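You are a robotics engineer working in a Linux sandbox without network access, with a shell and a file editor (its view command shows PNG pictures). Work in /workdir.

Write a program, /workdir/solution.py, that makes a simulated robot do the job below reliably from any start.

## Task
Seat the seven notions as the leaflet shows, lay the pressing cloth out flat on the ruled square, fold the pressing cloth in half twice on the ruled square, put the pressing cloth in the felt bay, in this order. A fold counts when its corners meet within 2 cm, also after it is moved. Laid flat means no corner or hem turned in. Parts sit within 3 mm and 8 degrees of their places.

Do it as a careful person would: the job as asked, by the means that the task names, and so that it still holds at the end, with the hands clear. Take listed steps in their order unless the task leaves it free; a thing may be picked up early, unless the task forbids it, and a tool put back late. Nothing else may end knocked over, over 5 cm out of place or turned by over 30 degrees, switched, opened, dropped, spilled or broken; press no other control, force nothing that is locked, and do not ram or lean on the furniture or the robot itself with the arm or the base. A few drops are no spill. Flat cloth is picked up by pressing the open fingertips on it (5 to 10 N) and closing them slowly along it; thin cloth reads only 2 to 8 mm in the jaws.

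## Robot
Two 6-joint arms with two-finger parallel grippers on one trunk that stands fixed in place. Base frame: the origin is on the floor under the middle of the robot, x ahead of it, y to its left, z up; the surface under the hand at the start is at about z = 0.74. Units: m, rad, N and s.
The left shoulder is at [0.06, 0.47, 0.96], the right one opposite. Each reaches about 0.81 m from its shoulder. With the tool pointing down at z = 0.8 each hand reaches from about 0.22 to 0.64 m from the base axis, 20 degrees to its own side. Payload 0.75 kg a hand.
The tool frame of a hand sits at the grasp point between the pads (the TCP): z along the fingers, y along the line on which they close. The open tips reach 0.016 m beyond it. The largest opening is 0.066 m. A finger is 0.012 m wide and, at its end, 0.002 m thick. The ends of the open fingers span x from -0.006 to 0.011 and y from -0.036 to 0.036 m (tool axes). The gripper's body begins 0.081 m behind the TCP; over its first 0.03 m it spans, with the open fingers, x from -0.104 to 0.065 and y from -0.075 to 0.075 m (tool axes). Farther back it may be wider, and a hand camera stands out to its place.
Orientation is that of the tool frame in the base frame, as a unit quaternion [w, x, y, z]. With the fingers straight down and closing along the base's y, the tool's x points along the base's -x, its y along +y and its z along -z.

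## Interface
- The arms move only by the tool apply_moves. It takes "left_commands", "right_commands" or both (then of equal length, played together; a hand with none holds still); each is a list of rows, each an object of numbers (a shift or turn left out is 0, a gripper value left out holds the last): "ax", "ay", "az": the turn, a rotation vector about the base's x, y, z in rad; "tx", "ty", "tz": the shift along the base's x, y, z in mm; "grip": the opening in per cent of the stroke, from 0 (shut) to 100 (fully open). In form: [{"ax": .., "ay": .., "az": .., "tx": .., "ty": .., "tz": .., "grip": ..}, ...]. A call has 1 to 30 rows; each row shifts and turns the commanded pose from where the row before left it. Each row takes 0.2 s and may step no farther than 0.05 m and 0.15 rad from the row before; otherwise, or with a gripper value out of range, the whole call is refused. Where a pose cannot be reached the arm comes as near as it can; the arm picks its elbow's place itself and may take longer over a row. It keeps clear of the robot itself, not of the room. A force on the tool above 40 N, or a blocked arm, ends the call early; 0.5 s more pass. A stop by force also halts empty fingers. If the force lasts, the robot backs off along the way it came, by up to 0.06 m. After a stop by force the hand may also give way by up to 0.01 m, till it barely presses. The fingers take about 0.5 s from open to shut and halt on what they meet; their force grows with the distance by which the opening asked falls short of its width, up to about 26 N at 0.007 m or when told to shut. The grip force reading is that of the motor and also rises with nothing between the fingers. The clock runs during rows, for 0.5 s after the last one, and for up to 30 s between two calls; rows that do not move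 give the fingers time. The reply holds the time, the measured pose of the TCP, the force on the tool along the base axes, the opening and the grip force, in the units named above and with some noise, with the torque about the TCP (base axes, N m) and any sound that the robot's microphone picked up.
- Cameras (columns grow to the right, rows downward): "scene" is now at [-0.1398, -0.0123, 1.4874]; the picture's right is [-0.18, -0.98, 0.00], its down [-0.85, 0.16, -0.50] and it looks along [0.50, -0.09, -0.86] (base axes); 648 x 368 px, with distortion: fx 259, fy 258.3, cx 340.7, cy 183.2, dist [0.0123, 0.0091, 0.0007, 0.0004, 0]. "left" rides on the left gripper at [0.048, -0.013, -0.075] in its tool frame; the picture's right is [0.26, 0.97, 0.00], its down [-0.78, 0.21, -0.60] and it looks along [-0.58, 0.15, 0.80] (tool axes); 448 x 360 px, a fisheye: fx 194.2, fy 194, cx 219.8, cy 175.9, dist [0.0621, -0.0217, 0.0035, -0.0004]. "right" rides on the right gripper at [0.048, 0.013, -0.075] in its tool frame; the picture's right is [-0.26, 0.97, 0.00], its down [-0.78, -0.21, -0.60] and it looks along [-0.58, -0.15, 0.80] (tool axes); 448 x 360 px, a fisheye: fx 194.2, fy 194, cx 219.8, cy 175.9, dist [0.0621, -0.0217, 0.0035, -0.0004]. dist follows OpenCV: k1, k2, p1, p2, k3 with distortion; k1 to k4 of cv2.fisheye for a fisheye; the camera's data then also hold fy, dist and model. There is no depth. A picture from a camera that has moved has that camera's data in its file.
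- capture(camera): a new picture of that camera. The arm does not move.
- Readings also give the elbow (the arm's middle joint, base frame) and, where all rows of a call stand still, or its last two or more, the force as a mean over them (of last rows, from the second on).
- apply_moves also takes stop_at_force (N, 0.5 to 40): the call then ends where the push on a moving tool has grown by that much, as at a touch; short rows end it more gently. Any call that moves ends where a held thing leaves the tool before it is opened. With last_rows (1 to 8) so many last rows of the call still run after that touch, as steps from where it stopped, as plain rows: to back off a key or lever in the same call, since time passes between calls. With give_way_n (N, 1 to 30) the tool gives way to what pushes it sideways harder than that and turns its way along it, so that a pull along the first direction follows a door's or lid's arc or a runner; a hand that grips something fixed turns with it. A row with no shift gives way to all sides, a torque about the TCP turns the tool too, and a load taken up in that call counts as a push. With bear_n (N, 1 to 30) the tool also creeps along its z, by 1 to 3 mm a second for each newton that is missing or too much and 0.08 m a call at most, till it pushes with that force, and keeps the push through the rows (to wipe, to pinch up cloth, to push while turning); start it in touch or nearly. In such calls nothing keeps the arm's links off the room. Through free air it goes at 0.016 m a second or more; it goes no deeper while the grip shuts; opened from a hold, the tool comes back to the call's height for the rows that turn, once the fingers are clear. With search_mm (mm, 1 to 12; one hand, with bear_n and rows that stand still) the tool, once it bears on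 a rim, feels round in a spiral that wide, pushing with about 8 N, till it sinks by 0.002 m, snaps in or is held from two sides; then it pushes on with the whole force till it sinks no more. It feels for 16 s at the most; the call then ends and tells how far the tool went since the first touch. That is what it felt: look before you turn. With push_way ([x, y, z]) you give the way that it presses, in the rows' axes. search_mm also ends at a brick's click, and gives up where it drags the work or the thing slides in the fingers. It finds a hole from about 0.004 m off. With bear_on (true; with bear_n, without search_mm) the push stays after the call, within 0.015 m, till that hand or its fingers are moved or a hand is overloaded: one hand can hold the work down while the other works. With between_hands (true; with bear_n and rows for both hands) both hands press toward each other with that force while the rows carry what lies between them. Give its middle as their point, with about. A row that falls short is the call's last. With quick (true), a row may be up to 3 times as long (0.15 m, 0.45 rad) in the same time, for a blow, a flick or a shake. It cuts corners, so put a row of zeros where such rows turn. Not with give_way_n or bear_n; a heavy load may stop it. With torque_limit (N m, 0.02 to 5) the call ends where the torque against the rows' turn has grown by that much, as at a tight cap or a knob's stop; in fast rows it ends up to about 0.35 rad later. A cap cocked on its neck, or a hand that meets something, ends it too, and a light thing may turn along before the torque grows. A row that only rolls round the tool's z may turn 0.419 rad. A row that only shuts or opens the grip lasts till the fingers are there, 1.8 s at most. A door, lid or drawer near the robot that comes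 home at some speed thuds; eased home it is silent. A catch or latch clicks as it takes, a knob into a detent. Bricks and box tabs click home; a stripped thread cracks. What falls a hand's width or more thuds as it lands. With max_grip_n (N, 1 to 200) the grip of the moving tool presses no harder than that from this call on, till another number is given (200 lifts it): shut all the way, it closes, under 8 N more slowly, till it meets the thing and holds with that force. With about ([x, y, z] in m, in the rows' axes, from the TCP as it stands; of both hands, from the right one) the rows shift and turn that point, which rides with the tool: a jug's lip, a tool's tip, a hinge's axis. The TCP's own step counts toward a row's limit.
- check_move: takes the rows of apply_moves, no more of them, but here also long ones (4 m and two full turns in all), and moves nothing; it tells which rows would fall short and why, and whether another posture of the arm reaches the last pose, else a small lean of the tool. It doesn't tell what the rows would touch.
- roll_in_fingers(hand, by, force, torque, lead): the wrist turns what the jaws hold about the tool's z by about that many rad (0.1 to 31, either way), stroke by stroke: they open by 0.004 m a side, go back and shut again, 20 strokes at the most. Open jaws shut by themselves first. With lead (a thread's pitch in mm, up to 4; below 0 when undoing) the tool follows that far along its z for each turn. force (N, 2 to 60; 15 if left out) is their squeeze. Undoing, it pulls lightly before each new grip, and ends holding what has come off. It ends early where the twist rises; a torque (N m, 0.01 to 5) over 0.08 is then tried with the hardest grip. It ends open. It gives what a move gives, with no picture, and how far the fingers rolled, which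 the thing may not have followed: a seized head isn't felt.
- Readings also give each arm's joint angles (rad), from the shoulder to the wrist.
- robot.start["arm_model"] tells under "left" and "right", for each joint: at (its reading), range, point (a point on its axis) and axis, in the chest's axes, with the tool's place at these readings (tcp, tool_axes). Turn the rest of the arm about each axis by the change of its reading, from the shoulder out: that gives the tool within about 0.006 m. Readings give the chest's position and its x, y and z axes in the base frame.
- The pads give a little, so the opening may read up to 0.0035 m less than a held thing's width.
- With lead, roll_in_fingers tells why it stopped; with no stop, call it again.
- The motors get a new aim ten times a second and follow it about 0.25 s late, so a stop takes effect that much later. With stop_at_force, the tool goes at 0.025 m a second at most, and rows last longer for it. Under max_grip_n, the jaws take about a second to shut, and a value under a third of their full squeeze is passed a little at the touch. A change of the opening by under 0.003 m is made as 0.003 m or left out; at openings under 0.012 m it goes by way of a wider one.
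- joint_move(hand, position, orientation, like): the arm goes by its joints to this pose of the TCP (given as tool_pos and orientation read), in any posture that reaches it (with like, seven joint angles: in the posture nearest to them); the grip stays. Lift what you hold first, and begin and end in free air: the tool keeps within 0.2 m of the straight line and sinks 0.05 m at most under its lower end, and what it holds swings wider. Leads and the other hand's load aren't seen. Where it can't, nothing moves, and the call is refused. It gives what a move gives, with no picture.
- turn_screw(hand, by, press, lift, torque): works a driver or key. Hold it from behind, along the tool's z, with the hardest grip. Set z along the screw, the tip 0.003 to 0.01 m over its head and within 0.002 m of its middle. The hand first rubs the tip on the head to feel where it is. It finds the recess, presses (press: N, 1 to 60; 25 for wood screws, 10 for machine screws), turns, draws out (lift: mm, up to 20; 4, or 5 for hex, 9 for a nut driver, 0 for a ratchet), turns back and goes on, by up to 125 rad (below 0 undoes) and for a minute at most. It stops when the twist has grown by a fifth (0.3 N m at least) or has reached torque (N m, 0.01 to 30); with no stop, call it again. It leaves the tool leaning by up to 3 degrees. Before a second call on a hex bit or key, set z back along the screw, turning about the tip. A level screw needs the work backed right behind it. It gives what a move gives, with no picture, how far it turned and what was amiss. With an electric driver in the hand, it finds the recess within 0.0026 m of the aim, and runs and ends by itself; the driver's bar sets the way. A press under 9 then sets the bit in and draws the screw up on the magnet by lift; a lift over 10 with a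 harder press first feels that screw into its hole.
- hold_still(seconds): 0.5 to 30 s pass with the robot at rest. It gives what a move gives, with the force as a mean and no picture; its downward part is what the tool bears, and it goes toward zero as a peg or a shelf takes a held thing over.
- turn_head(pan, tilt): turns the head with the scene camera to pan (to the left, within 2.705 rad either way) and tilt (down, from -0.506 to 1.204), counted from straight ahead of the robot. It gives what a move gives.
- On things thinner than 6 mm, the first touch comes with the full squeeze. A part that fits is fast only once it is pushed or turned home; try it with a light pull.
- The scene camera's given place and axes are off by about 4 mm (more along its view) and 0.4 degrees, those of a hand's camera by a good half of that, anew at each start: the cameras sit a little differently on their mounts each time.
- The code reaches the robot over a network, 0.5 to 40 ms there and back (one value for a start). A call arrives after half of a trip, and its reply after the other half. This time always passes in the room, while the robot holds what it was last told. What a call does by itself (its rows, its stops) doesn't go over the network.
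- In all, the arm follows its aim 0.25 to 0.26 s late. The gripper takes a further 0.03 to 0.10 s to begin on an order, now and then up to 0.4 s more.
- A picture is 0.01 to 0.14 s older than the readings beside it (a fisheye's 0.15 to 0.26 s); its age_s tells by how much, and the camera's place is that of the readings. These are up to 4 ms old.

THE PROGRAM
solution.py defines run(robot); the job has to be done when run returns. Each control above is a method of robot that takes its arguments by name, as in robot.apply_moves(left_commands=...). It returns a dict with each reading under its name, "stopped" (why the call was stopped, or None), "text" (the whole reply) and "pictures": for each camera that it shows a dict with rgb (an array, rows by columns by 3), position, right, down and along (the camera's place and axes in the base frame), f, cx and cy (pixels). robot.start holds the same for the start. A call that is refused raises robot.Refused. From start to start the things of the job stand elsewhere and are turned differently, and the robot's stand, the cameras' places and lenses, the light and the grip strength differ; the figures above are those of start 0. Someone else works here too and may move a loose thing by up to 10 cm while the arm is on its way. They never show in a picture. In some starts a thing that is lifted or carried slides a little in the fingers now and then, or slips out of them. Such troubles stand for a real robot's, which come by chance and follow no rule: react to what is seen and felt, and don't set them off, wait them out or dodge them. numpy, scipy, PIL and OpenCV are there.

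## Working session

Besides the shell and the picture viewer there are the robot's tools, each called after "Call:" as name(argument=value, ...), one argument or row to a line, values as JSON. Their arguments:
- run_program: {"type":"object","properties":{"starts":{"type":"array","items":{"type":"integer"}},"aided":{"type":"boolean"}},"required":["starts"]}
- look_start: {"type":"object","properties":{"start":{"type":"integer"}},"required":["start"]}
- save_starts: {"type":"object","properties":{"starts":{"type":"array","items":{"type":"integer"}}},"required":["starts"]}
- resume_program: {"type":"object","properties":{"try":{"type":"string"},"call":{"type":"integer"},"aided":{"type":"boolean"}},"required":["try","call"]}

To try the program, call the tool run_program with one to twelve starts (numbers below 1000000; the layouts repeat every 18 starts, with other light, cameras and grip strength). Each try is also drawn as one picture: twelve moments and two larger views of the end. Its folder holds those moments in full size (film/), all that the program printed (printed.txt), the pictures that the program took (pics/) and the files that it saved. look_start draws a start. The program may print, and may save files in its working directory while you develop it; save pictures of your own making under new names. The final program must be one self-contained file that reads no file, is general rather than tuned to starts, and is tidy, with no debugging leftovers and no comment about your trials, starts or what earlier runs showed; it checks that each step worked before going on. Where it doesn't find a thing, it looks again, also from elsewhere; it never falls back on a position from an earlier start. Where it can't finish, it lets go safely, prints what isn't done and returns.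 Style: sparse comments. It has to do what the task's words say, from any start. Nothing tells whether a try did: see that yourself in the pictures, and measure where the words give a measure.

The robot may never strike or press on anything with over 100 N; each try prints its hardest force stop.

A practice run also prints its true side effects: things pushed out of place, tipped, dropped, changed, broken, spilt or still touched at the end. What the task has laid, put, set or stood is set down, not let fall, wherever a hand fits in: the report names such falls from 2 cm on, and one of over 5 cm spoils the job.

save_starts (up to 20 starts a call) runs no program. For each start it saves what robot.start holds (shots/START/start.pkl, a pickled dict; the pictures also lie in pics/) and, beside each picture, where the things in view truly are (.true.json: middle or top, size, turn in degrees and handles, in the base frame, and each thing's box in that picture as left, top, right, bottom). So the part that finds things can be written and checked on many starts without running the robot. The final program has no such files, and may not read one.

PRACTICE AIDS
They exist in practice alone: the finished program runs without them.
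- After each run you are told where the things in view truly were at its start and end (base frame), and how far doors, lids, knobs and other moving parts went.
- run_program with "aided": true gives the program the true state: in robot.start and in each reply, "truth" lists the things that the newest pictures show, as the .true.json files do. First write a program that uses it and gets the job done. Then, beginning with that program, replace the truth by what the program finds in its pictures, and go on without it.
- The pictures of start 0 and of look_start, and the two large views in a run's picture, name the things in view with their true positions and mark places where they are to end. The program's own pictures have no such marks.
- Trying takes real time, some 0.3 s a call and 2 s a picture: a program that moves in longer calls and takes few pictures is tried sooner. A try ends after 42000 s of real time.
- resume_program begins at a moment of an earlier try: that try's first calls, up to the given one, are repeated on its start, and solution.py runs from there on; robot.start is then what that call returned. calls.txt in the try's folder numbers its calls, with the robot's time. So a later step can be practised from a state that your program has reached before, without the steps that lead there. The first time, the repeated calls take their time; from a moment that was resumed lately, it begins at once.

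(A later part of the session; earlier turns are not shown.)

Call:
run_program(
  starts=[148,149,152,153,154,155,156,157,158,159,160,161],
  aided=true,
)

```text
start 148: the program ran to its end; ended at 753 s after 401 calls; force stops 0; side effects: none; picture: runs/215_start148/film.png
truly, at the start (base frame, m): blue cotton reel middle [0.434, 0.161, 0.764], turned 82.0 degrees; red cotton reel middle [0.382, 0.104, 0.764], turned 111.0 degrees; black cotton reel middle [0.446, 0.226, 0.764], turned 150.0 degrees; tailors thimble middle [0.295, 0.111, 0.755], turned 57.0 degrees; round tape measure middle [0.352, 0.318, 0.755], turned 94.0 degrees; little pincushion middle [0.322, 0.226, 0.763], turned 37.0 degrees; chalk pen middle [0.349, 0.177, 0.776], turned -177.0 degrees; pressing cloth middle [0.57, 0.291, 0.756], its own corners [[0.523, 0.396, 0.741], [0.51, 0.25, 0.74], [0.628, 0.237, 0.741], [0.639, 0.386, 0.741]], 30% lying open; ruled square top [0.45, -0.13, 0.74], turned -90.0 degrees; felt bay top [0.525, -0.465, 0.748], turned -90.0 degrees; pink notions tray middle [0.375, 0.215, 0.746], turned -90.0 degrees
truly, at the end (base frame, m): blue cotton reel middle [0.433, 0.16, 0.764], turned 82.0 degrees; red cotton reel middle [0.38, 0.104, 0.764], turned 111.0 degrees; black cotton reel middle [0.445, 0.225, 0.764], turned 150.0 degrees; tailors thimble middle [0.292, 0.127, 0.755], turned 51.0 degrees; round tape measure middle [0.352, 0.318, 0.755], turned 94.0 degrees; little pincushion middle [0.321, 0.226, 0.763], turned 37.0 degrees; chalk pen middle [0.348, 0.177, 0.776], turned -177.0 degrees; pressing cloth middle [0.527, -0.463, 0.752], its own corners [[0.588, -0.393, 0.749], [0.586, -0.396, 0.749], [0.605,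 -0.403, 0.764], [0.602, -0.382, 0.749]], 29% lying open; ruled square top [0.45, -0.13, 0.74], turned -90.0 degrees; felt bay top [0.525, -0.465, 0.748], turned -90.0 degrees; wooden fitting tray middle [0.46, -0.465, 0.758], turned -90.0 degrees; pink notions tray middle [0.374, 0.215, 0.746], turned -90.0 degrees
202 turn [8, 11] | 252 f2 NO [7, 17] | 300 f2 NO [7, 17] | 311 turn [5, 18] | 401 stowed [25]

  A | arch 0,-9,1 | pull -12,10,-11 t-6,-17 w2.2 | 
  B | arch 4,-5,-14 | pull -6,17,-23 t-15,-25 w2.0 | 
  C | arch 13,-4,-8 | pull 4,9,-27 t-26,-15 w2.2 | F2 1:1,2,0 3:10,-6,0 2:-3,-6,18 G22 | Q 1:-1,0,0 3:7,10,0 2:7,-3,17 G21 | BAY 1:-2,-3,0 3:14,11,0 2:17,-10,15 G26

start 149: the program ran to its end; ended at 773 s after 417 calls; force stops 0; side effects: none; picture: runs/215_start149/film.png
truly, at the start (base frame, m): blue cotton reel middle [0.321, 0.177, 0.764], turned 115.0 degrees; red cotton reel middle [0.451, 0.204, 0.76], turned -140.0 degrees; black cotton reel middle [0.345, 0.337, 0.764], turned -41.0 degrees; tailors thimble middle [0.394, 0.25, 0.755], turned -153.0 degrees; round tape measure middle [0.272, 0.31, 0.755], turned -87.0 degrees; little pincushion middle [0.252, 0.217, 0.763], turned -31.0 degrees; chalk pen middle [0.322, 0.26, 0.776], turned -27.0 degrees; pressing cloth middle [0.519, 0.341, 0.756], its own corners [[0.473, 0.446, 0.741], [0.46, 0.3, 0.74], [0.577, 0.287, 0.741], [0.589, 0.436, 0.741]], 30% lying open; ruled square top [0.4, -0.08, 0.74], turned -90.0 degrees; felt bay top [0.475, -0.415, 0.748], turned -90.0 degrees; pink notions tray middle [0.316, 0.232, 0.746], turned -87.0 degrees; leaflet middle [0.694, -0.035, 0.873], turned -84.0 degrees; wooden fitting tray middle [0.41, -0.415, 0.758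], turned -90.0 degrees
truly, at the end (base frame, m): blue cotton reel middle [0.321, 0.181, 0.764], turned 115.0 degrees; red cotton reel middle [0.442, 0.191, 0.76], turned -160.0 degrees; black cotton reel middle [0.345, 0.34, 0.764], turned -41.0 degrees; tailors thimble middle [0.394, 0.253, 0.755], turned -153.0 degrees; round tape measure middle [0.271, 0.313, 0.755], turned -87.0 degrees; little pincushion middle [0.251, 0.22, 0.763], turned -31.0 degrees; chalk pen middle [0.321, 0.263, 0.776], turned -27.0 degrees; pressing cloth middle [0.475, -0.434, 0.752], its own corners [[0.545, -0.363, 0.752], [0.541, -0.37, 0.749], [0.559, -0.373, 0.751], [0.561, -0.374, 0.749]], 28% lying open; ruled square top [0.4, -0.08, 0.74], turned -90.0 degrees; felt bay top [0.475, -0.415, 0.748], turned -90.0 degrees; wooden fitting tray middle [0.41, -0.415, 0.758], turned -90.0 degrees; pink notions tray middle [0.315, 0.236, 0.746], turned -87.0 degrees
222 turn [2, 9] | 267 f2 NO [2, 8] | 311 f2 NO [5, 9] | 323 turn [4, 7] | 417 stowed [20]

  B | arch -4,0,0 | pull -4,2,-2 t1,-27 w2.0 | 
  C | arch 0,1,0 | pull -4,2,-5 t-12,-25 w2.0 | 
  A | arch 0,3,0 | pull -5,5,-6 t-11,-22 w2.2 | F2 1:-6,5,-1 3:-4,-11,-1 2:0,-4,6 G16 | Q 1:-3,-8,-3 3:12,-1,0 2:2,2,2 G17 | BAY 1:-4,-7,-3 3:16,-11,-3 2:14,-10,-1 G20

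start 152: the program ran to its end; ended at 672 s after 372 calls; force stops 0; side effects: none; picture: runs/215_start152/film.png
truly, at the start (base frame, m): blue cotton reel middle [0.348, 0.258, 0.764], turned 149.0 degrees; red cotton reel middle [0.293, 0.188, 0.764], turned -59.0 degrees; black cotton reel middle [0.379, 0.058, 0.764], turned 38.0 degrees; tailors thimble middle [0.23, 0.088, 0.755], turned 109.0 degrees; round tape measure middle [0.383, 0.192, 0.755], turned -9.0 degrees; little pincushion middle [0.337, 0.126, 0.763], turned 24.0 degrees; chalk pen middle [0.23, 0.179, 0.776], turned 42.0 degrees; pressing cloth middle [0.52, 0.241, 0.756], its own corners [[0.473, 0.346, 0.741], [0.46, 0.2, 0.74], [0.578, 0.187, 0.741], [0.589, 0.336, 0.741]], 30% lying open; ruled square top [0.4, -0.18, 0.74], turned -90.0 degrees; felt bay top [0.475, -0.515, 0.748], turned -90.0 degrees; pink notions tray middle [0.312, 0.165, 0.746], turned -94.0 degrees
truly, at the end (base frame, m): blue cotton reel middle [0.347, 0.258, 0.764], turned 149.0 degrees; red cotton reel middle [0.293, 0.187, 0.764], turned -59.0 degrees; black cotton reel middle [0.378, 0.062, 0.764], turned 42.0 degrees; tailors thimble middle [0.229, 0.088, 0.755], turned 109.0 degrees; round tape measure middle [0.383, 0.192, 0.755], turned -9.0 degrees; little pincushion middle [0.337, 0.126, 0.763], turned 24.0 degrees; chalk pen middle [0.23, 0.179, 0.776], turned 42.0 degrees; pressing cloth middle [0.471, -0.509, 0.752], its own corners [[0.542, -0.435, 0.757], [0.539, -0.439, 0.749], [0.543, -0.446, 0.756], [0.548, -0.44, 0.757]], 27% lying open; ruled square top [0.4, -0.18, 0.74], turned -90.0 degrees; felt bay top [0.475, -0.515, 0.748], turned -90.0 degrees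; wooden fitting tray middle [0.41, -0.515, 0.758], turned -90.0 degrees; pink notions tray middle [0.311, 0.165, 0.746], turned -94.0 degrees
175 turn [1, 12] | 221 f2 NO [6, 12] | 233 turn [5, 11] | 281 f2 NO [5, 11] | 372 stowed [12]

  C | arch -1,2,-1 | pull -1,0,-7 t-15,-21 w1.9 | 
  A | arch 2,1,-1 | pull -2,6,-9 t-11,-19 w2.0 | 
  B | arch 5,3,0 | pull -2,3,-10 t-15,-19 w1.9 | F2 1:-3,3,-9 3:-2,-11,0 2:-6,-4,0 G17 | Q 1:-4,-2,-8 3:9,-5,1 2:-3,-5,0 G16 | BAY 1:-3,-4,-8 3:6,-5,0 2:1,-11,-1 G12

start 153: the program ran to its end; ended at 666 s after 368 calls; force stops 0; side effects: none; picture: runs/215_start153/film.png
truly, at the start (base frame, m): blue cotton reel middle [0.303, 0.128, 0.764], turned -158.0 degrees; red cotton reel middle [0.288, 0.179, 0.764], turned -172.0 degrees; black cotton reel middle [0.456, 0.111, 0.76], turned 163.0 degrees; tailors thimble middle [0.356, 0.145, 0.755], turned -172.0 degrees; round tape measure middle [0.292, 0.275, 0.755], turned 129.0 degrees; little pincushion middle [0.381, 0.22, 0.763], turned 144.0 degrees; chalk pen middle [0.242, 0.127, 0.776], turned -17.0 degrees; pressing cloth middle [0.52, 0.291, 0.756], its own corners [[0.473, 0.396, 0.741], [0.46, 0.25, 0.74], [0.578, 0.237, 0.741], [0.589, 0.386, 0.741]], 30% lying open; ruled square top [0.4, -0.13, 0.74], turned -90.0 degrees; felt bay top [0.475, -0.465, 0.748], turned -90.0 degrees; pink notions tray middle [0.31, 0.209, 0.746], turned -92.0 degrees; leaflet middle [0.715, -0.148, 0.873], turned -90.0 degrees
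truly, at the end (base frame, m): blue cotton reel middle [0.305, 0.137, 0.764], turned -161.0 degrees; red cotton reel middle [0.288, 0.179, 0.764], turned -172.0 degrees; black cotton reel middle [0.425, 0.076, 0.76], turned 71.0 degrees; tailors thimble middle [0.356, 0.145, 0.755], turned -172.0 degrees; round tape measure middle [0.292, 0.275, 0.755], turned 129.0 degrees; little pincushion middle [0.381, 0.22, 0.763], turned 144.0 degrees; chalk pen middle [0.242, 0.127, 0.776], turned -15.0 degrees; pressing cloth middle [0.465, -0.465, 0.752], its own corners [[0.535, -0.395, 0.751], [0.529, -0.395, 0.749], [0.539, -0.403, 0.767], [0.542, -0.392, 0.753]], 28% lying open; ruled square top [0.4, -0.13, 0.74], turned -90.0 degrees; felt bay top [0.475, -0.465, 0.748], turned -90.0 degrees; wooden fitting tray middle [0.41, -0.465, 0.758], turned -90.0 degrees; pink notions tray middle [0.31, 0.209, 0.746], turned -92.0 degrees
184 turn [4, 11] | 231 f2 NO [7, 10] | 278 f2 NO [3, 10] | 368 stowed [22]

  A | arch 2,1,0 | pull 0,5,-8 t-12,-9 w1.6 | 
  B | arch 1,4,-1 | pull -2,5,-6 t-7,-18 w2.0 | 
  C | arch 5,2,0 | pull -8,19,-16 t-11,-19 w2.4 | F2 1:2,6,-4 3:-2,-7,3 2:-3,6,18 G23 | Q 1:-6,1,-3 3:6,0,2 2:-4,-5,18 G22 | BAY 1:-6,0,-2 3:7,3,2 2:4,-8,16 G22

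start 154: the program ran to its end; ended at 672 s after 356 calls; force stops 0; side effects: none; picture: runs/215_start154/film.png
truly, at the start (base frame, m): blue cotton reel middle [0.401, 0.105, 0.764], turned 25.0 degrees; red cotton reel middle [0.39, 0.325, 0.764], turned -132.0 degrees; black cotton reel middle [0.377, 0.234, 0.764], turned 136.0 degrees; tailors thimble middle [0.45, 0.154, 0.751], turned 45.0 degrees; round tape measure middle [0.3, 0.322, 0.755], turned -104.0 degrees; little pincushion middle [0.253, 0.23, 0.763], turned -157.0 degrees; chalk pen middle [0.323, 0.27, 0.776], turned -146.0 degrees; pressing cloth middle [0.519, 0.291, 0.756], its own corners [[0.473, 0.396, 0.741], [0.46, 0.25, 0.74], [0.578, 0.237, 0.741], [0.589, 0.386, 0.741]], 30% lying open; ruled square top [0.4, -0.13, 0.74], turned -90.0 degrees; felt bay top [0.475, -0.465, 0.748], turned -90.0 degrees; pink notions tray middle [0.325, 0.215, 0.746], turned -90.0 degrees; leaflet middle [0.732, -0.124, 0.873], turned -82.0 degrees; wooden fitting tray middle [0.41, -0.465, 0.758], turned -90.0 degrees
truly, at the end (base frame, m): blue cotton reel middle [0.401, 0.105, 0.764], turned 25.0 degrees; red cotton reel middle [0.39, 0.325, 0.764], turned -132.0 degrees; black cotton reel middle [0.377, 0.234, 0.764], turned 136.0 degrees; round tape measure middle [0.3, 0.322, 0.755], turned -104.0 degrees; little pincushion middle [0.253, 0.23, 0.763], turned -157.0 degrees; chalk pen middle [0.323, 0.27, 0.776], turned -146.0 degrees; pressing cloth middle [0.478, -0.464, 0.752], its own corners [[0.556, -0.402, 0.749], [0.551, -0.401, 0.749], [0.559, -0.409, 0.753], [0.56, -0.392, 0.749]], 28% lying open; ruled square top [0.4, -0.13, 0.74], turned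 -90.0 degrees; felt bay top [0.475, -0.465, 0.748], turned -90.0 degrees; wooden fitting tray middle [0.41, -0.465, 0.758], turned -90.0 degrees; pink notions tray middle [0.325, 0.215, 0.746], turned -90.0 degrees
173 turn [3, 5] | 219 f2 NO [4, 11] | 265 f2 NO [4, 7] | 356 stowed [17]

  B | arch 3,0,0 | pull 13,7,-6 t-2,-23 w2.1 | 
  C | arch 9,-1,3 | pull 5,3,-3 t-5,-18 w2.3 | 
  A | arch -3,2,-2 | pull 6,12,-12 t-13,-22 w1.8 | F2 1:0,5,0 3:6,-5,0 2:0,8,7 G16 | Q 1:-4,0,0 3:5,8,0 2:-9,2,3 G16 | BAY 1:-5,1,0 3:4,10,0 2:3,-7,4 G17

start 155: the program ran to its end; ended at 704 s after 378 calls; force stops 1, the hardest at 40 N; side effects: none; picture: runs/215_start155/film.png
truly, at the start (base frame, m): blue cotton reel middle [0.467, 0.17, 0.764], turned -87.0 degrees; red cotton reel middle [0.444, 0.345, 0.764], turned 172.0 degrees; black cotton reel middle [0.424, 0.226, 0.764], turned -81.0 degrees; tailors thimble middle [0.491, 0.253, 0.755], turned -68.0 degrees; round tape measure middle [0.346, 0.371, 0.755], turned 33.0 degrees; little pincushion middle [0.397, 0.175, 0.763], turned 92.0 degrees; chalk pen middle [0.521, 0.198, 0.772], turned 148.0 degrees; pressing cloth middle [0.619, 0.341, 0.756], its own corners [[0.573, 0.446, 0.741], [0.56, 0.3, 0.74], [0.677, 0.287, 0.741], [0.689, 0.436, 0.741]], 30% lying open; ruled square top [0.5, -0.08, 0.74], turned -90.0 degrees; felt bay top [0.575, -0.415, 0.748], turned -90.0 degrees; pink notions tray middle [0.412, 0.264, 0.746], turned -87.0 degrees
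truly, at the end (base frame, m): blue cotton reel middle [0.462, 0.173, 0.764], turned -89.0 degrees; red cotton reel middle [0.443, 0.348, 0.764], turned 171.0 degrees; black cotton reel middle [0.421, 0.229, 0.764], turned -82.0 degrees; tailors thimble middle [0.488, 0.255, 0.755], turned -69.0 degrees; round tape measure middle [0.346, 0.376, 0.755], turned 32.0 degrees; little pincushion middle [0.408, 0.157, 0.763], turned 93.0 degrees; chalk pen middle [0.519, 0.196, 0.772], turned 145.0 degrees; pressing cloth middle [0.577, -0.42, 0.752], its own corners [[0.648, -0.352, 0.752], [0.638, -0.355, 0.749], [0.661, -0.365, 0.761], [0.661, -0.35, 0.755]], 28% lying open; ruled square top [0.5, -0.08, 0.74], turned -90.0 degrees; felt bay top [0.575, -0.415, 0.748], turned -90.0 degrees; wooden fitting tray middle [0.51, -0.415, 0.758], turned -90.0 degrees; pink notions tray middle [0.41, 0.268, 0.746], turned -89.0 degrees
181 turn [5, 11] | 229 f2 NO [4, 12] | 241 turn [3, 11] | 288 f2 NO [9, 12] | 378 stowed [27]

  C | arch 3,0,1 | pull 2,3,-3 t-19,-25 w2.0 | 
  A | arch -2,-3,-1 | pull -6,15,-13 t-11,-19 w2.4 | 
  B | arch 6,0,0 | pull -2,5,-5 t-4,-22 w2.0 | F2 1:-1,7,-6 3:1,-12,7 2:-6,-9,11 G24 | Q 1:-8,-1,-4 3:11,1,7 2:6,-4,10 G22 | BAY 1:-10,-3,-3 3:13,2,3 2:13,-13,9 G28

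start 156: the program ran to its end; ended at 848 s after 491 calls; force stops 3, the hardest at 41 N; side effects: none; picture: runs/215_start156/film.png
truly, at the start (base frame, m): blue cotton reel middle [0.375, 0.069, 0.764], turned -90.0 degrees; red cotton reel middle [0.365, 0.268, 0.764], turned -70.0 degrees; black cotton reel middle [0.375, 0.197, 0.764], turned -90.0 degrees; tailors thimble middle [0.325, 0.063, 0.755], turned -112.0 degrees; round tape measure middle [0.258, 0.258, 0.755], turned -13.0 degrees; little pincushion middle [0.294, 0.141, 0.763], turned 36.0 degrees; chalk pen middle [0.43, 0.063, 0.772], turned 117.0 degrees; pressing cloth middle [0.52, 0.241, 0.756], its own corners [[0.473, 0.346, 0.741], [0.46, 0.2, 0.74], [0.578, 0.187, 0.741], [0.589, 0.336, 0.741]], 30% lying open; ruled square top [0.4, -0.18, 0.74], turned -90.0 degrees; felt bay top [0.475, -0.515, 0.748], turned -90.0 degrees; pink notions tray middle [0.325, 0.165, 0.746], turned -90.0 degrees; leaflet middle [0.705, -0.216, 0.873], turned -88.0 degrees; wooden fitting tray middle [0.41, -0.515, 0.758], turned -90.0 degrees; patched orange t-shirt middle [0.756, 0.221, 0.778], its own corners (two of the hem, then the upper outer ends) [[0.786, 0.198, 0.745], [0.728, 0.209, 0.745], [0.661, 0.188, 0.745], [0.806, 0.264, 0.745]], the middle of its top edge [0.721, 0.225, 0.804], 17% lying open; mending basket middle [0.745, 0.215, 0.767], turned -90.0 degrees
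truly, at the end (base frame, m): blue cotton reel middle [0.376, 0.07, 0.764], turned -90.0 degrees; red cotton reel middle [0.365, 0.269, 0.764], turned -70.0 degrees; black cotton reel middle [0.376, 0.198, 0.764], turned -90.0 degrees; tailors thimble middle [0.321, 0.052, 0.753], turned -29.0 degrees; round tape measure middle [0.258, 0.259, 0.755], turned -13.0 degrees; little pincushion middle [0.295, 0.142, 0.763], turned 37.0 degrees; chalk pen middle [0.429, 0.062, 0.772], turned 116.0 degrees; pressing cloth middle [0.479, -0.519, 0.751], its own corners [[0.555, -0.453, 0.75], [0.551, -0.463, 0.749], [0.557, -0.445, 0.752], [0.557, -0.446, 0.751]], 28% lying open; ruled square top [0.4, -0.18, 0.74], turned -90.0 degrees; felt bay top [0.475, -0.515, 0.748], turned -90.0 degrees; wooden fitting tray middle [0.41, -0.515, 0.758], turned -90.0 degrees; pink notions tray middle [0.326, 0.166, 0.746], turned -90.0 degrees
168 turn [6, 11] | 180 turn [7, 10] | 227 f2 NO [8, 8] | 275 f2 NO [4, 9] | 321 f2 NO [3, 9] | 333 turn [3, 9] | 383 f2 NO [3, 9] | 395 turn [4, 9] | 491 stowed [19]

  B | arch -4,2,0 | pull -4,6,-30 t-20,1 w1.8 | 
  C | arch -1,3,0 | pull -1,4,-30 t-18,-9 w1.5 | 
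  A | arch -1,3,0 | pull -1,3,0 t-28,-12 w0.0 | 
  B | arch 0,3,0 | pull -3,5,-3 t-22,-4 w1.5 | 
  C | arch -1,3,-1 | pull -5,3,-2 t-25,-17 w2.0 | F2 1:-6,5,0 3:5,2,0 2:8,4,0 G14 | Q 1:-4,-7,0 3:-3,4,0 2:-7,7,0 G14 | BAY 1:-4,-10,-1 3:2,7,1 2:2,8,2 G19

start 157: the program ran to its end; ended at 393 s after 200 calls; force stops 0; side effects: none; picture: runs/215_start157/film.png
truly, at the start (base frame, m): blue cotton reel middle [0.455, 0.136, 0.76], turned -50.0 degrees; red cotton reel middle [0.359, 0.211, 0.764], turned 135.0 degrees; black cotton reel middle [0.364, 0.159, 0.764], turned -175.0 degrees; tailors thimble middle [0.312, 0.133, 0.755], turned -170.0 degrees; round tape measure middle [0.29, 0.281, 0.755], turned -139.0 degrees; little pincushion middle [0.244, 0.199, 0.763], turned 153.0 degrees; chalk pen middle [0.231, 0.13, 0.776], turned -21.0 degrees; pressing cloth middle [0.52, 0.291, 0.756], its own corners [[0.473, 0.396, 0.741], [0.46, 0.25, 0.74], [0.578, 0.237, 0.741], [0.589, 0.386, 0.741]], 30% lying open; ruled square top [0.4, -0.13, 0.74], turned -90.0 degrees; felt bay top [0.475, -0.465, 0.748], turned -90.0 degrees; pink notions tray middle [0.309, 0.204, 0.746], turned -87.0 degrees; leaflet middle [0.713, -0.093, 0.873], turned -88.0 degrees
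truly, at the end (base frame, m): blue cotton reel middle [0.435, 0.104, 0.76], turned -116.0 degrees; red cotton reel middle [0.359, 0.211, 0.764], turned 135.0 degrees; black cotton reel middle [0.364, 0.159, 0.764], turned -175.0 degrees; tailors thimble middle [0.312, 0.133, 0.755], turned -170.0 degrees; round tape measure middle [0.29, 0.281, 0.755], turned -139.0 degrees; little pincushion middle [0.244, 0.199, 0.763], turned 153.0 degrees; chalk pen middle [0.231, 0.13, 0.776], turned -21.0 degrees; pressing cloth middle [0.41, -0.133, 0.741], its own corners [[0.54, 0.019, 0.745], [0.256, 0.0, 0.753], [0.278, -0.283, 0.741], [0.543, -0.239, 0.741]], 94% lying open; ruled square top [0.4, -0.13, 0.74], turned -90.0 degrees; felt bay top [0.475, -0.465, 0.748], turned -90.0 degrees; leaflet middle [0.713, -0.093, 0.873], turned -88.0 degrees; wooden fitting tray middle [0.41, -0.465, 0.758], turned -90.0 degrees; folded blue t-shirt middle [0.705, -0.52, 0.771], turned -89.0 degrees; folded blue t-shirt middle [0.715, -0.516, 0.75], turned -91.0 degrees; pink notions tray middle [0.309, 0.204, 0.746], turned -87.0 degrees
200 flat NO 0.94

start 158: the program ran to its end; ended at 821 s after 451 calls; force stops 0; side effects: none; picture: runs/215_start158/film.png
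truly, at the start (base frame, m): blue cotton reel middle [0.342, 0.06, 0.764], turned -137.0 degrees; red cotton reel middle [0.307, 0.25, 0.764], turned -177.0 degrees; black cotton reel middle [0.238, 0.152, 0.764], turned 111.0 degrees; tailors thimble middle [0.436, 0.11, 0.751], turned 168.0 degrees; round tape measure middle [0.253, 0.268, 0.755], turned 0.0 degrees; little pincushion middle [0.327, 0.124, 0.763], turned 93.0 degrees; chalk pen middle [0.319, 0.181, 0.776], turned 94.0 degrees; pressing cloth middle [0.52, 0.241, 0.756], its own corners [[0.473, 0.346, 0.741], [0.46, 0.2, 0.74], [0.578, 0.187, 0.741], [0.589, 0.336, 0.741]], 30% lying open; ruled square top [0.4, -0.18, 0.74], turned -90.0 degrees; felt bay top [0.475, -0.515, 0.748], turned -90.0 degrees; pink notions tray middle [0.313, 0.165, 0.746], turned -93.0 degrees; patched orange t-shirt middle [0.756, 0.221, 0.778], its own corners (two of the hem, then the upper outer ends) [[0.786, 0.198, 0.745], [0.728, 0.209, 0.745], [0.661, 0.188, 0.745], [0.806, 0.264, 0.745]], the middle of its top edge [0.721, 0.225, 0.804], 17% lying open; mending basket middle [0.745, 0.215, 0.767], turned -90.0 degrees
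truly, at the end (base frame, m): blue cotton reel middle [0.342, 0.06, 0.764], turned -137.0 degrees; red cotton reel middle [0.307, 0.25, 0.764], turned -177.0 degrees; black cotton reel middle [0.238, 0.152, 0.764], turned 111.0 degrees; tailors thimble middle [0.416, 0.092, 0.751], turned 146.0 degrees; round tape measure middle [0.253, 0.268, 0.755], turned 0.0 degrees; little pincushion middle [0.327, 0.124, 0.763], turned 93.0 degrees; chalk pen middle [0.319, 0.181, 0.776], turned 94.0 degrees; pressing cloth middle [0.469, -0.523, 0.752], its own corners [[0.536, -0.448, 0.756], [0.534, -0.448, 0.749], [0.553, -0.471, 0.753], [0.542, -0.454, 0.761]], 28% lying open; ruled square top [0.4, -0.18, 0.74], turned -90.0 degrees; felt bay top [0.475, -0.515, 0.748], turned -90.0 degrees; wooden fitting tray middle [0.41, -0.515, 0.758], turned -90.0 degrees; pink notions tray middle [0.313, 0.165, 0.746], turned -93.0 degrees; folded blue t-shirt middle [0.705, -0.57, 0.771], turned -89.0 degrees
161 turn [5, 14] | 173 turn [3, 14] | 220 f2 NO [8, 13] | 268 f2 NO [9, 13] | 315 f2 NO [4, 13] | 363 f2 NO [6, 14] | 451 stowed [30]

  A | arch -15,1,-2 | pull -3,-9,-36 t-7,-13 w1.6 | 
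  B | arch 2,-4,0 | pull -1,19,-18 t-12,-19 w1.6 | 
  C | arch 2,-7,0 | pull 5,8,0 t-22,-15 w1.9 | 
  A | arch -2,2,0 | pull -3,3,-39 t-16,-19 w1.6 | 
  B | arch 2,-3,0 | pull -4,18,-15 t-7,-23 w2.2 | F2 1:3,3,-7 3:-2,-6,6 2:-1,14,2 G20 | Q 1:-3,2,-7 3:6,-2,6 2:-13,-3,2 G19 | BAY 1:-2,0,-7 3:6,-6,5 2:17,-23,-3 G30

start 159: the program ran to its end; ended at 359 s after 189 calls; force stops 0; side effects: none; picture: runs/215_start159/film.png
truly, at the start (base frame, m): blue cotton reel middle [0.278, 0.15, 0.764], turned 31.0 degrees; red cotton reel middle [0.398, 0.274, 0.764], turned 117.0 degrees; black cotton reel middle [0.455, 0.068, 0.76], turned 137.0 degrees; tailors thimble middle [0.401, 0.071, 0.755], turned 141.0 degrees; round tape measure middle [0.256, 0.274, 0.755], turned 7.0 degrees; little pincushion middle [0.371, 0.196, 0.763], turned 99.0 degrees; chalk pen middle [0.309, 0.085, 0.776], turned -94.0 degrees; pressing cloth middle [0.52, 0.241, 0.756], its own corners [[0.473, 0.346, 0.741], [0.46, 0.2, 0.74], [0.578, 0.187, 0.741], [0.589, 0.336, 0.741]], 30% lying open; ruled square top [0.4, -0.18, 0.74], turned -90.0 degrees; felt bay top [0.475, -0.515, 0.748], turned -90.0 degrees; pink notions tray middle [0.325, 0.165, 0.746], turned -90.0 degrees; patched orange t-shirt middle [0.756, 0.221, 0.778], its own corners (two of the hem, then the upper outer ends) [[0.786, 0.198, 0.745], [0.728, 0.209, 0.745], [0.661, 0.188, 0.745], [0.806, 0.264, 0.745]], the middle of its top edge [0.721, 0.225, 0.804], 17% lying open; mending basket middle [0.745, 0.215, 0.767], turned -90.0 degrees
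truly, at the end (base frame, m): blue cotton reel middle [0.278, 0.15, 0.764], turned 31.0 degrees; red cotton reel middle [0.398, 0.274, 0.764], turned 117.0 degrees; black cotton reel middle [0.436, 0.043, 0.76], turned 94.0 degrees; tailors thimble middle [0.401, 0.071, 0.755], turned 141.0 degrees; round tape measure middle [0.256, 0.274, 0.755], turned 7.0 degrees; little pincushion middle [0.371, 0.196, 0.763], turned 99.0 degrees; chalk pen middle [0.309, 0.085, 0.776], turned -94.0 degrees; pressing cloth middle [0.419, -0.203, 0.742], its own corners [[0.576, -0.052, 0.743], [0.287, -0.052, 0.754], [0.268, -0.345, 0.741], [0.54, -0.32, 0.741]], 99% lying open; ruled square top [0.4, -0.18, 0.74], turned -90.0 degrees; felt bay top [0.475, -0.515, 0.748], turned -90.0 degrees; leaflet middle [0.726, -0.188, 0.873], turned -89.0 degrees; wooden fitting tray middle [0.41, -0.515, 0.758], turned -90.0 degrees; folded blue t-shirt middle [0.705, -0.57, 0.771], turned -89.0 degrees; folded blue t-shirt middle [0.715, -0.566, 0.75], turned -91.0 degrees; pink notions tray middle [0.325, 0.165, 0.746], turned -90.0 degrees
189 flat NO 0.99

start 160: the program ran to its end; ended at 589 s after 322 calls; force stops 0; side effects: none; picture: runs/215_start160/film.png
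truly, at the start (base frame, m): blue cotton reel middle [0.319, 0.243, 0.764], turned -175.0 degrees; red cotton reel middle [0.39, 0.304, 0.764], turned -32.0 degrees; black cotton reel middle [0.325, 0.3, 0.764], turned -154.0 degrees; tailors thimble middle [0.264, 0.108, 0.755], turned -133.0 degrees; round tape measure middle [0.259, 0.304, 0.755], turned 174.0 degrees; little pincushion middle [0.331, 0.128, 0.763], turned 88.0 degrees; chalk pen middle [0.237, 0.204, 0.776], turned -127.0 degrees; pressing cloth middle [0.52, 0.291, 0.756], its own corners [[0.473, 0.396, 0.741], [0.46, 0.25, 0.74], [0.578, 0.237, 0.741], [0.589, 0.386, 0.741]], 30% lying open; ruled square top [0.4, -0.13, 0.74], turned -90.0 degrees; felt bay top [0.475, -0.465, 0.748], turned -90.0 degrees; pink notions tray middle [0.321, 0.198, 0.746], turned -87.0 degrees
truly, at the end (base frame, m): blue cotton reel middle [0.319, 0.243, 0.764], turned -175.0 degrees; red cotton reel middle [0.39, 0.304, 0.764], turned -32.0 degrees; black cotton reel middle [0.325, 0.3, 0.764], turned -154.0 degrees; tailors thimble middle [0.262, 0.124, 0.755], turned -132.0 degrees; round tape measure middle [0.259, 0.304, 0.755], turned 174.0 degrees; little pincushion middle [0.331, 0.128, 0.763], turned 88.0 degrees; chalk pen middle [0.237, 0.204, 0.776], turned -127.0 degrees; pressing cloth middle [0.469, -0.088, 0.746], its own corners [[0.541, -0.156, 0.746], [0.537, -0.148, 0.741], [0.549, -0.154, 0.748], [0.546, -0.16, 0.748]], 28% lying open; ruled square top [0.4, -0.13, 0.74], turned -90.0 degrees; felt bay top [0.475, -0.465, 0.748], turned -90.0 degrees; wooden fitting tray middle [0.41, -0.465, 0.758], turned -90.0 degrees; pink notions tray middle [0.321, 0.198, 0.746], turned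 -87.0 degrees; folded blue t-shirt middle [0.705, -0.52, 0.771], turned -89.0 degrees
178 turn [5, 14] | 226 f2 NO [9, 14] | 271 f2 NO [4, 13] | 322 f2 NO [16]

  A | arch -3,4,-1 | pull -10,-7,-31 t-8,-11 w1.2 | 
  B | arch -2,2,-1 | pull -5,3,-4 t-10,-24 w2.1 | 
  C | arch 0,2,-1 | pull -3,3,-3 t-16,-20 w1.8 | F2 1:-4,8,-5 3:5,-4,2 2:8,2,2 G17

start 161: the program ran to its end; ended at 689 s after 376 calls; force stops 0; side effects: none; picture: runs/215_start161/film.png
truly, at the start (base frame, m): blue cotton reel middle [0.385, 0.188, 0.764], turned 110.0 degrees; red cotton reel middle [0.277, 0.371, 0.764], turned 90.0 degrees; black cotton reel middle [0.454, 0.225, 0.76], turned 147.0 degrees; tailors thimble middle [0.255, 0.185, 0.755], turned -153.0 degrees; round tape measure middle [0.245, 0.268, 0.755], turned 57.0 degrees; little pincushion middle [0.319, 0.274, 0.763], turned -179.0 degrees; chalk pen middle [0.33, 0.333, 0.776], turned -173.0 degrees; pressing cloth middle [0.52, 0.341, 0.756], its own corners [[0.473, 0.446, 0.741], [0.46, 0.3, 0.74], [0.578, 0.287, 0.741], [0.589, 0.436, 0.741]], 30% lying open; ruled square top [0.4, -0.08, 0.74], turned -90.0 degrees; felt bay top [0.475, -0.415, 0.748], turned -90.0 degrees; pink notions tray middle [0.311, 0.295, 0.746], turned -87.0 degrees; patched orange t-shirt middle [0.756, 0.321, 0.778], its own corners (two of the hem, then the upper outer ends) [[0.786, 0.298, 0.745], [0.728, 0.309, 0.745], [0.661, 0.288, 0.745], [0.806, 0.364, 0.745]], the middle of its top edge [0.721, 0.325, 0.804], 17% lying open; mending basket middle [0.745, 0.315, 0.767], turned -90.0 degrees; leaflet middle [0.717, -0.068, 0.873], turned -89.0 degrees; wooden fitting tray middle [0.41, -0.415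, 0.758], turned -90.0 degrees
truly, at the end (base frame, m): blue cotton reel middle [0.385, 0.188, 0.764], turned 110.0 degrees; red cotton reel middle [0.277, 0.371, 0.764], turned 90.0 degrees; black cotton reel middle [0.451, 0.218, 0.76], turned 136.0 degrees; tailors thimble middle [0.255, 0.185, 0.755], turned -153.0 degrees; round tape measure middle [0.245, 0.268, 0.755], turned 57.0 degrees; little pincushion middle [0.319, 0.274, 0.763], turned -179.0 degrees; chalk pen middle [0.33, 0.333, 0.776], turned -173.0 degrees; pressing cloth middle [0.481, -0.429, 0.754], its own corners [[0.563, -0.36, 0.753], [0.56, -0.366, 0.749], [0.554, -0.366, 0.756], [0.557, -0.375, 0.755]], 26% lying open; ruled square top [0.4, -0.08, 0.74], turned -90.0 degrees; felt bay top [0.475, -0.415, 0.748], turned -90.0 degrees; wooden fitting tray middle [0.41, -0.415, 0.758], turned -90.0 degrees; pink notions tray middle [0.311, 0.295, 0.746], turned -87.0 degrees
180 turn [1, 12] | 226 f2 NO [4, 12] | 269 f2 NO [7, 11] | 281 turn [10, 11] | 376 stowed [16]

  B | arch 0,0,-1 | pull -4,0,-5 t-10,-22 w2.0 | 
  C | arch 5,-6,0 | pull -9,15,-16 t-7,-22 w2.3 | 
  A | arch -14,-3,2 | pull -6,10,-8 t0,-19 w1.7 | F2 1:-4,4,-7 3:-16,5,4 2:-3,19,-2 G20 | Q 1:-3,-4,-6 3:-4,-16,3 2:-26,-4,-1 G26 | BAY 1:-3,-6,-4 3:-6,-15,2 2:-9,-6,3 G16
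```

```bash
cd /workdir && cat > tk.py <<'E'
from dev import *
ims=[]; px=170
for r in sys.argv[1].split(','):
    V=views(r)
    A=[v for v in V if v.tag.startswith('R take<')]; B=[v for v in V if v.tag=='held page']; Z=[v for v in V if 'R pinch_edge' in v.tag]
    for z,a,b in list(zip(Z,A,B))[:3]:
        X=[]
        for k,v in enumerate((z,a,b)):
            C=np.array(v.truth['pressing cloth']['own_corners'])+v.mat.p-v.truth['ruled square']['top']; C=C[2:]; X.append(C)
            if k:
                im,pts=zoom(v,C.mean(0)+[0.018,0.005,0.003] if k==1 else np.array(v.spot),0.032,px); im=np.ascontiguousarray((255*(im/255.)**0.7).astype(np.uint8))
                for c,col in zip(C,[(0,0,255),(255,0,0)]):
                    d=length(v.project(pts)-v.project(c)); y,x=np.unravel_index(d.argmin(),d.shape); cv2.circle(im,(int(x),int(y)),3,col,1)
                ims.append(label(im,f'{r[9:]} '+(str((1e3*(X[1]-X[0])[:,0]).round().astype(int)) if k==1 else str((1e3*(C[0]-C[1])).round().astype(int)))))
show('a',montage(ims,12,1.0))
E
python3 tk.py $(for s in 148 149 152 153 154 155 158 160 161 156; do echo -n 215_start$s,; done | sed 's/,$//'); ./lg.sh 215 160 'call 271' 20 | tail -7
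```

```text
307 landing ([[-127,90,27],[-127,-7,29]],[[110,108],[124,-8]],[[145,-25,12],[142,-17,1],[-146,-23,47],[-143,-26,50]]) [1.8,1.8]
310 pull -3,3,-3 t-16,-20 w1.8
319 F2 1:-4,8,-5 3:5,-4,2 2:8,2,2 G17
319 second_fold True [16.2,15.9]
 322 t 589.0 f2
 [[141,-26,6],[137,-18,1],[149,-24,8],[146,-30,8]] top 48 [16]
 area 0.284 0.87 19 [([-7,120],9),([4,-38],5),([154,-23],-3),([184,111],31)]
```

View /workdir/view/a.png

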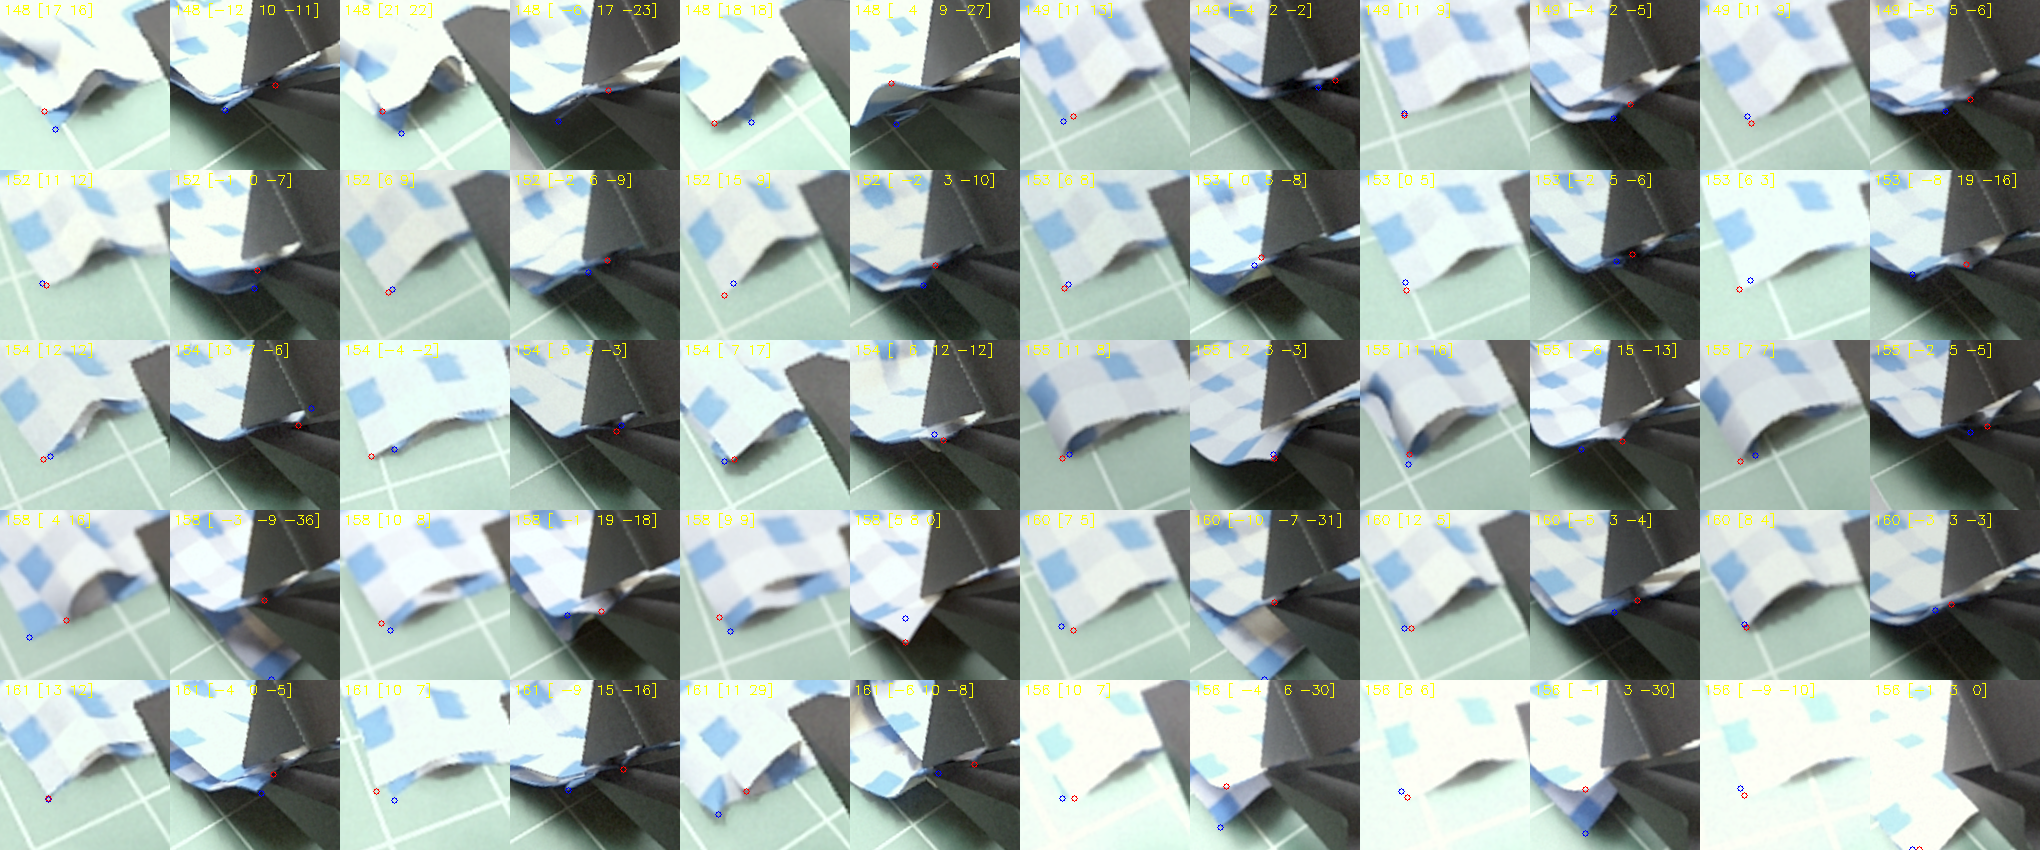

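```bash
cd /workdir && python3 - <<'E'
from sub import sub
sub('H','''    ENTRY = [(0.003, 0.003), (0.012, 0.003)]''','''    ENTRY = [(0.003, 0.002), (0.014, 0.002)]
    BITE = 0.057''')
sub('H','pinch_edge(rig, spots, 0.057,','pinch_edge(rig, spots, self.BITE,')
E
cat > ts.py <<'E'
def scoop(self, edges, entry):
    rig=self.rig; R=rig.right; P=isinstance(self,Page)
    def pic(t):
        if P:
            look_on_mat(rig,R); LOG[-1].update(tag='z '+t,spot=edges[R]+UP*0.008); low=min((R.pose([0,s*R.width/2,TIP]) for s in (1,-1)),key=lambda p:p[2]); print(t,'low tip-edge',(1e3*(low-edges[R])).round(1))
    rig.move(self.under(edges, -0.016, 0.009), 0.02)
    rig.settle(self.under(edges, -0.01, entry[0][1] + 0.0005), 0.001); pic('before')
    for depth, z in entry:
        rig.move(self.under(edges, depth, z), 0.003); pic('in')
    rig.grip(dict.fromkeys(edges, 0.04), 5); pic('half')
    rig.grip(dict.fromkeys(edges, 0.0), 9)
    rig.grip(dict.fromkeys(edges, 0.0))
SideGrip.scoop=scoop
def top_pic(*a):
    p=own(RIG)[0]; look_down(RIG,p,RIG.mat.R[:,0]); LOG[-1].update(tag='z top',spot=p+[-0.012,0.012,0])
wrap_fn('turn_onto',top_pic,Page)
E
cat e70.py tr.py ts.py > e79.py; ./p.sh e79.py 198_start66 'Q=dict(first=4,last=4,do="Page.FROM_END=0.027;Page.ARCH=0.012")'
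```

```text
(no output)
```

Call:
resume_program(
  try="198_start66",
  call=164,
  aided=true,
)

```text
start 66: the program ran to its end; ended at 415 s after 70 calls; force stops 0; side effects: none; picture: runs/216_start66/film.png
truly, at the start (base frame, m): blue cotton reel middle [0.375, 0.069, 0.764], turned -90.0 degrees; red cotton reel middle [0.365, 0.268, 0.764], turned -70.0 degrees; black cotton reel middle [0.375, 0.197, 0.764], turned -90.0 degrees; tailors thimble middle [0.325, 0.063, 0.755], turned -112.0 degrees; round tape measure middle [0.258, 0.258, 0.755], turned -13.0 degrees; little pincushion middle [0.294, 0.141, 0.763], turned 36.0 degrees; chalk pen middle [0.43, 0.063, 0.772], turned 117.0 degrees; pressing cloth middle [0.52, 0.241, 0.756], its own corners [[0.473, 0.346, 0.741], [0.46, 0.2, 0.74], [0.578, 0.187, 0.741], [0.589, 0.336, 0.741]], 30% lying open; ruled square top [0.4, -0.18, 0.74], turned -90.0 degrees; felt bay top [0.475, -0.515, 0.748], turned -90.0 degrees; pink notions tray middle [0.325, 0.165, 0.746], turned -90.0 degrees; patched orange t-shirt middle [0.756, 0.221, 0.778], its own corners (two of the hem, then the upper outer ends) [[0.786, 0.198, 0.745], [0.728, 0.209, 0.745], [0.661, 0.188, 0.745], [0.806, 0.264, 0.745]], the middle of its top edge [0.721, 0.225, 0.804], 17% lying open; mending basket middle [0.745, 0.215, 0.767], turned -90.0 degrees; leaflet middle [0.705, -0.216, 0.873], turned -88.0 degrees
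truly, at the end (base frame, m): blue cotton reel middle [0.375, 0.069, 0.764], turned -90.0 degrees; red cotton reel middle [0.365, 0.268, 0.764], turned -70.0 degrees; black cotton reel middle [0.375, 0.197, 0.764], turned -90.0 degrees; tailors thimble middle [0.325, 0.063, 0.755], turned -112.0 degrees; round tape measure middle [0.258, 0.258, 0.755], turned -14.0 degrees; little pincushion middle [0.294, 0.141, 0.763], turned 36.0 degrees; chalk pen middle [0.428, 0.062, 0.772], turned 116.0 degrees; pressing cloth middle [0.471, -0.145, 0.744], its own corners [[0.546, -0.213, 0.745], [0.539, -0.209, 0.741], [0.553, -0.204, 0.744], [0.552, -0.209, 0.745]], 27% lying open; ruled square top [0.4, -0.18, 0.74], turned -90.0 degrees; felt bay top [0.475, -0.515, 0.748], turned -90.0 degrees; wooden fitting tray middle [0.41, -0.515, 0.758], turned -90.0 degrees; pink notions tray middle [0.325, 0.165, 0.746], turned -90.0 degrees
3 turn [6, 13]
arch 9,6,7 | pull 0,5,-6 t-29,-13 w1.9 | F2 1:-7,4,-4 3:6,4,0 2:7,9,-1 G15
```

```bash
cd /workdir && grep "low tip" runs/216_start66/log.txt; python3 zz.py 216_start66 '^z|held' 6 270 0.04
```

```text
before low tip-edge [ -0.8 -10.3   2.3]
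in low tip-edge [2.3 1.8 2.9]
in low tip-edge [4.5 8.5 2.1]
half low tip-edge [ 0.5 19.6 10.9]
```

View /workdir/view/a.png

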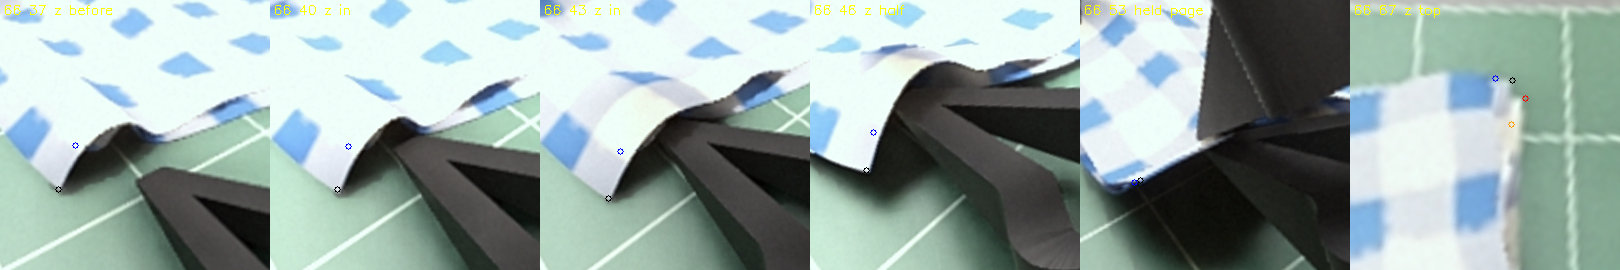

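```bash
cd /workdir && python3 - <<'E'
from sub import sub
sub('H','FROM_END = 0.0175','FROM_END = 0.027')
sub('H','(self.FROM_END - 0.002)','(self.FROM_END + 0.003)')
sub('H','(0.03 * back + UP * 0.003, 0.04 * back + UP * 0.08)','(0.04 * back + UP * 0.004, 0.05 * back + UP * 0.08)')
E
cat > tb.py <<'E'
def short(tag):
    _scene(RIG)
    if 'pressing cloth' in SPY.truth and 'ORD' in LAST:
        C=1e3*RIG.mat.local(own(RIG))[LAST['ORD']]; TR.append(tag+' '+' '.join(','.join(str(int(round(x))) for x in (C[i]-C[0])[:2]) for i in (1,3,2))+(f' w{1e3*RIG.right.width:.1f}' if tag=='h' else ''))
wrap_fn('take_by_fold',lambda *a:(short('h'),keep('z stow',RIG.look(RIG.right),spot=tip_of(RIG.right))))
_mv=Rig.move
def mv(s,routes,*a,**k):
    if sys._getframe(1).f_code.co_name=='lay_in_bay' and len(routes[s.right])>3:
        P=routes[s.right]
        for t,p in (('up',P[:2]),('over',P[2:4]),('down',P[4:])): _mv(s,{s.right:p},*a,**k); short(t)
        return True
    return _mv(s,routes,*a,**k)
Rig.move=mv
E
cat >> tr.py <<'E'
def top_pic(*a):
    p=own(RIG)[0]; look_down(RIG,p,RIG.mat.R[:,0]); LOG[-1].update(tag='z top',spot=p+[-0.012,0.012,0])
if Q.get('top'): wrap_fn('turn_onto',top_pic,Page)
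E
sed -i '/^def top_pic/,$d' ts.py
cat e70.py tr.py tv.py tb.py > e78.py; ./p.sh e78.py '' 'Q=dict(cloth=1,rounds=2,top=1,vars=["Page.ARCH=0.012","Page.ARCH=0.021"])'
```

```text
(no output)
```

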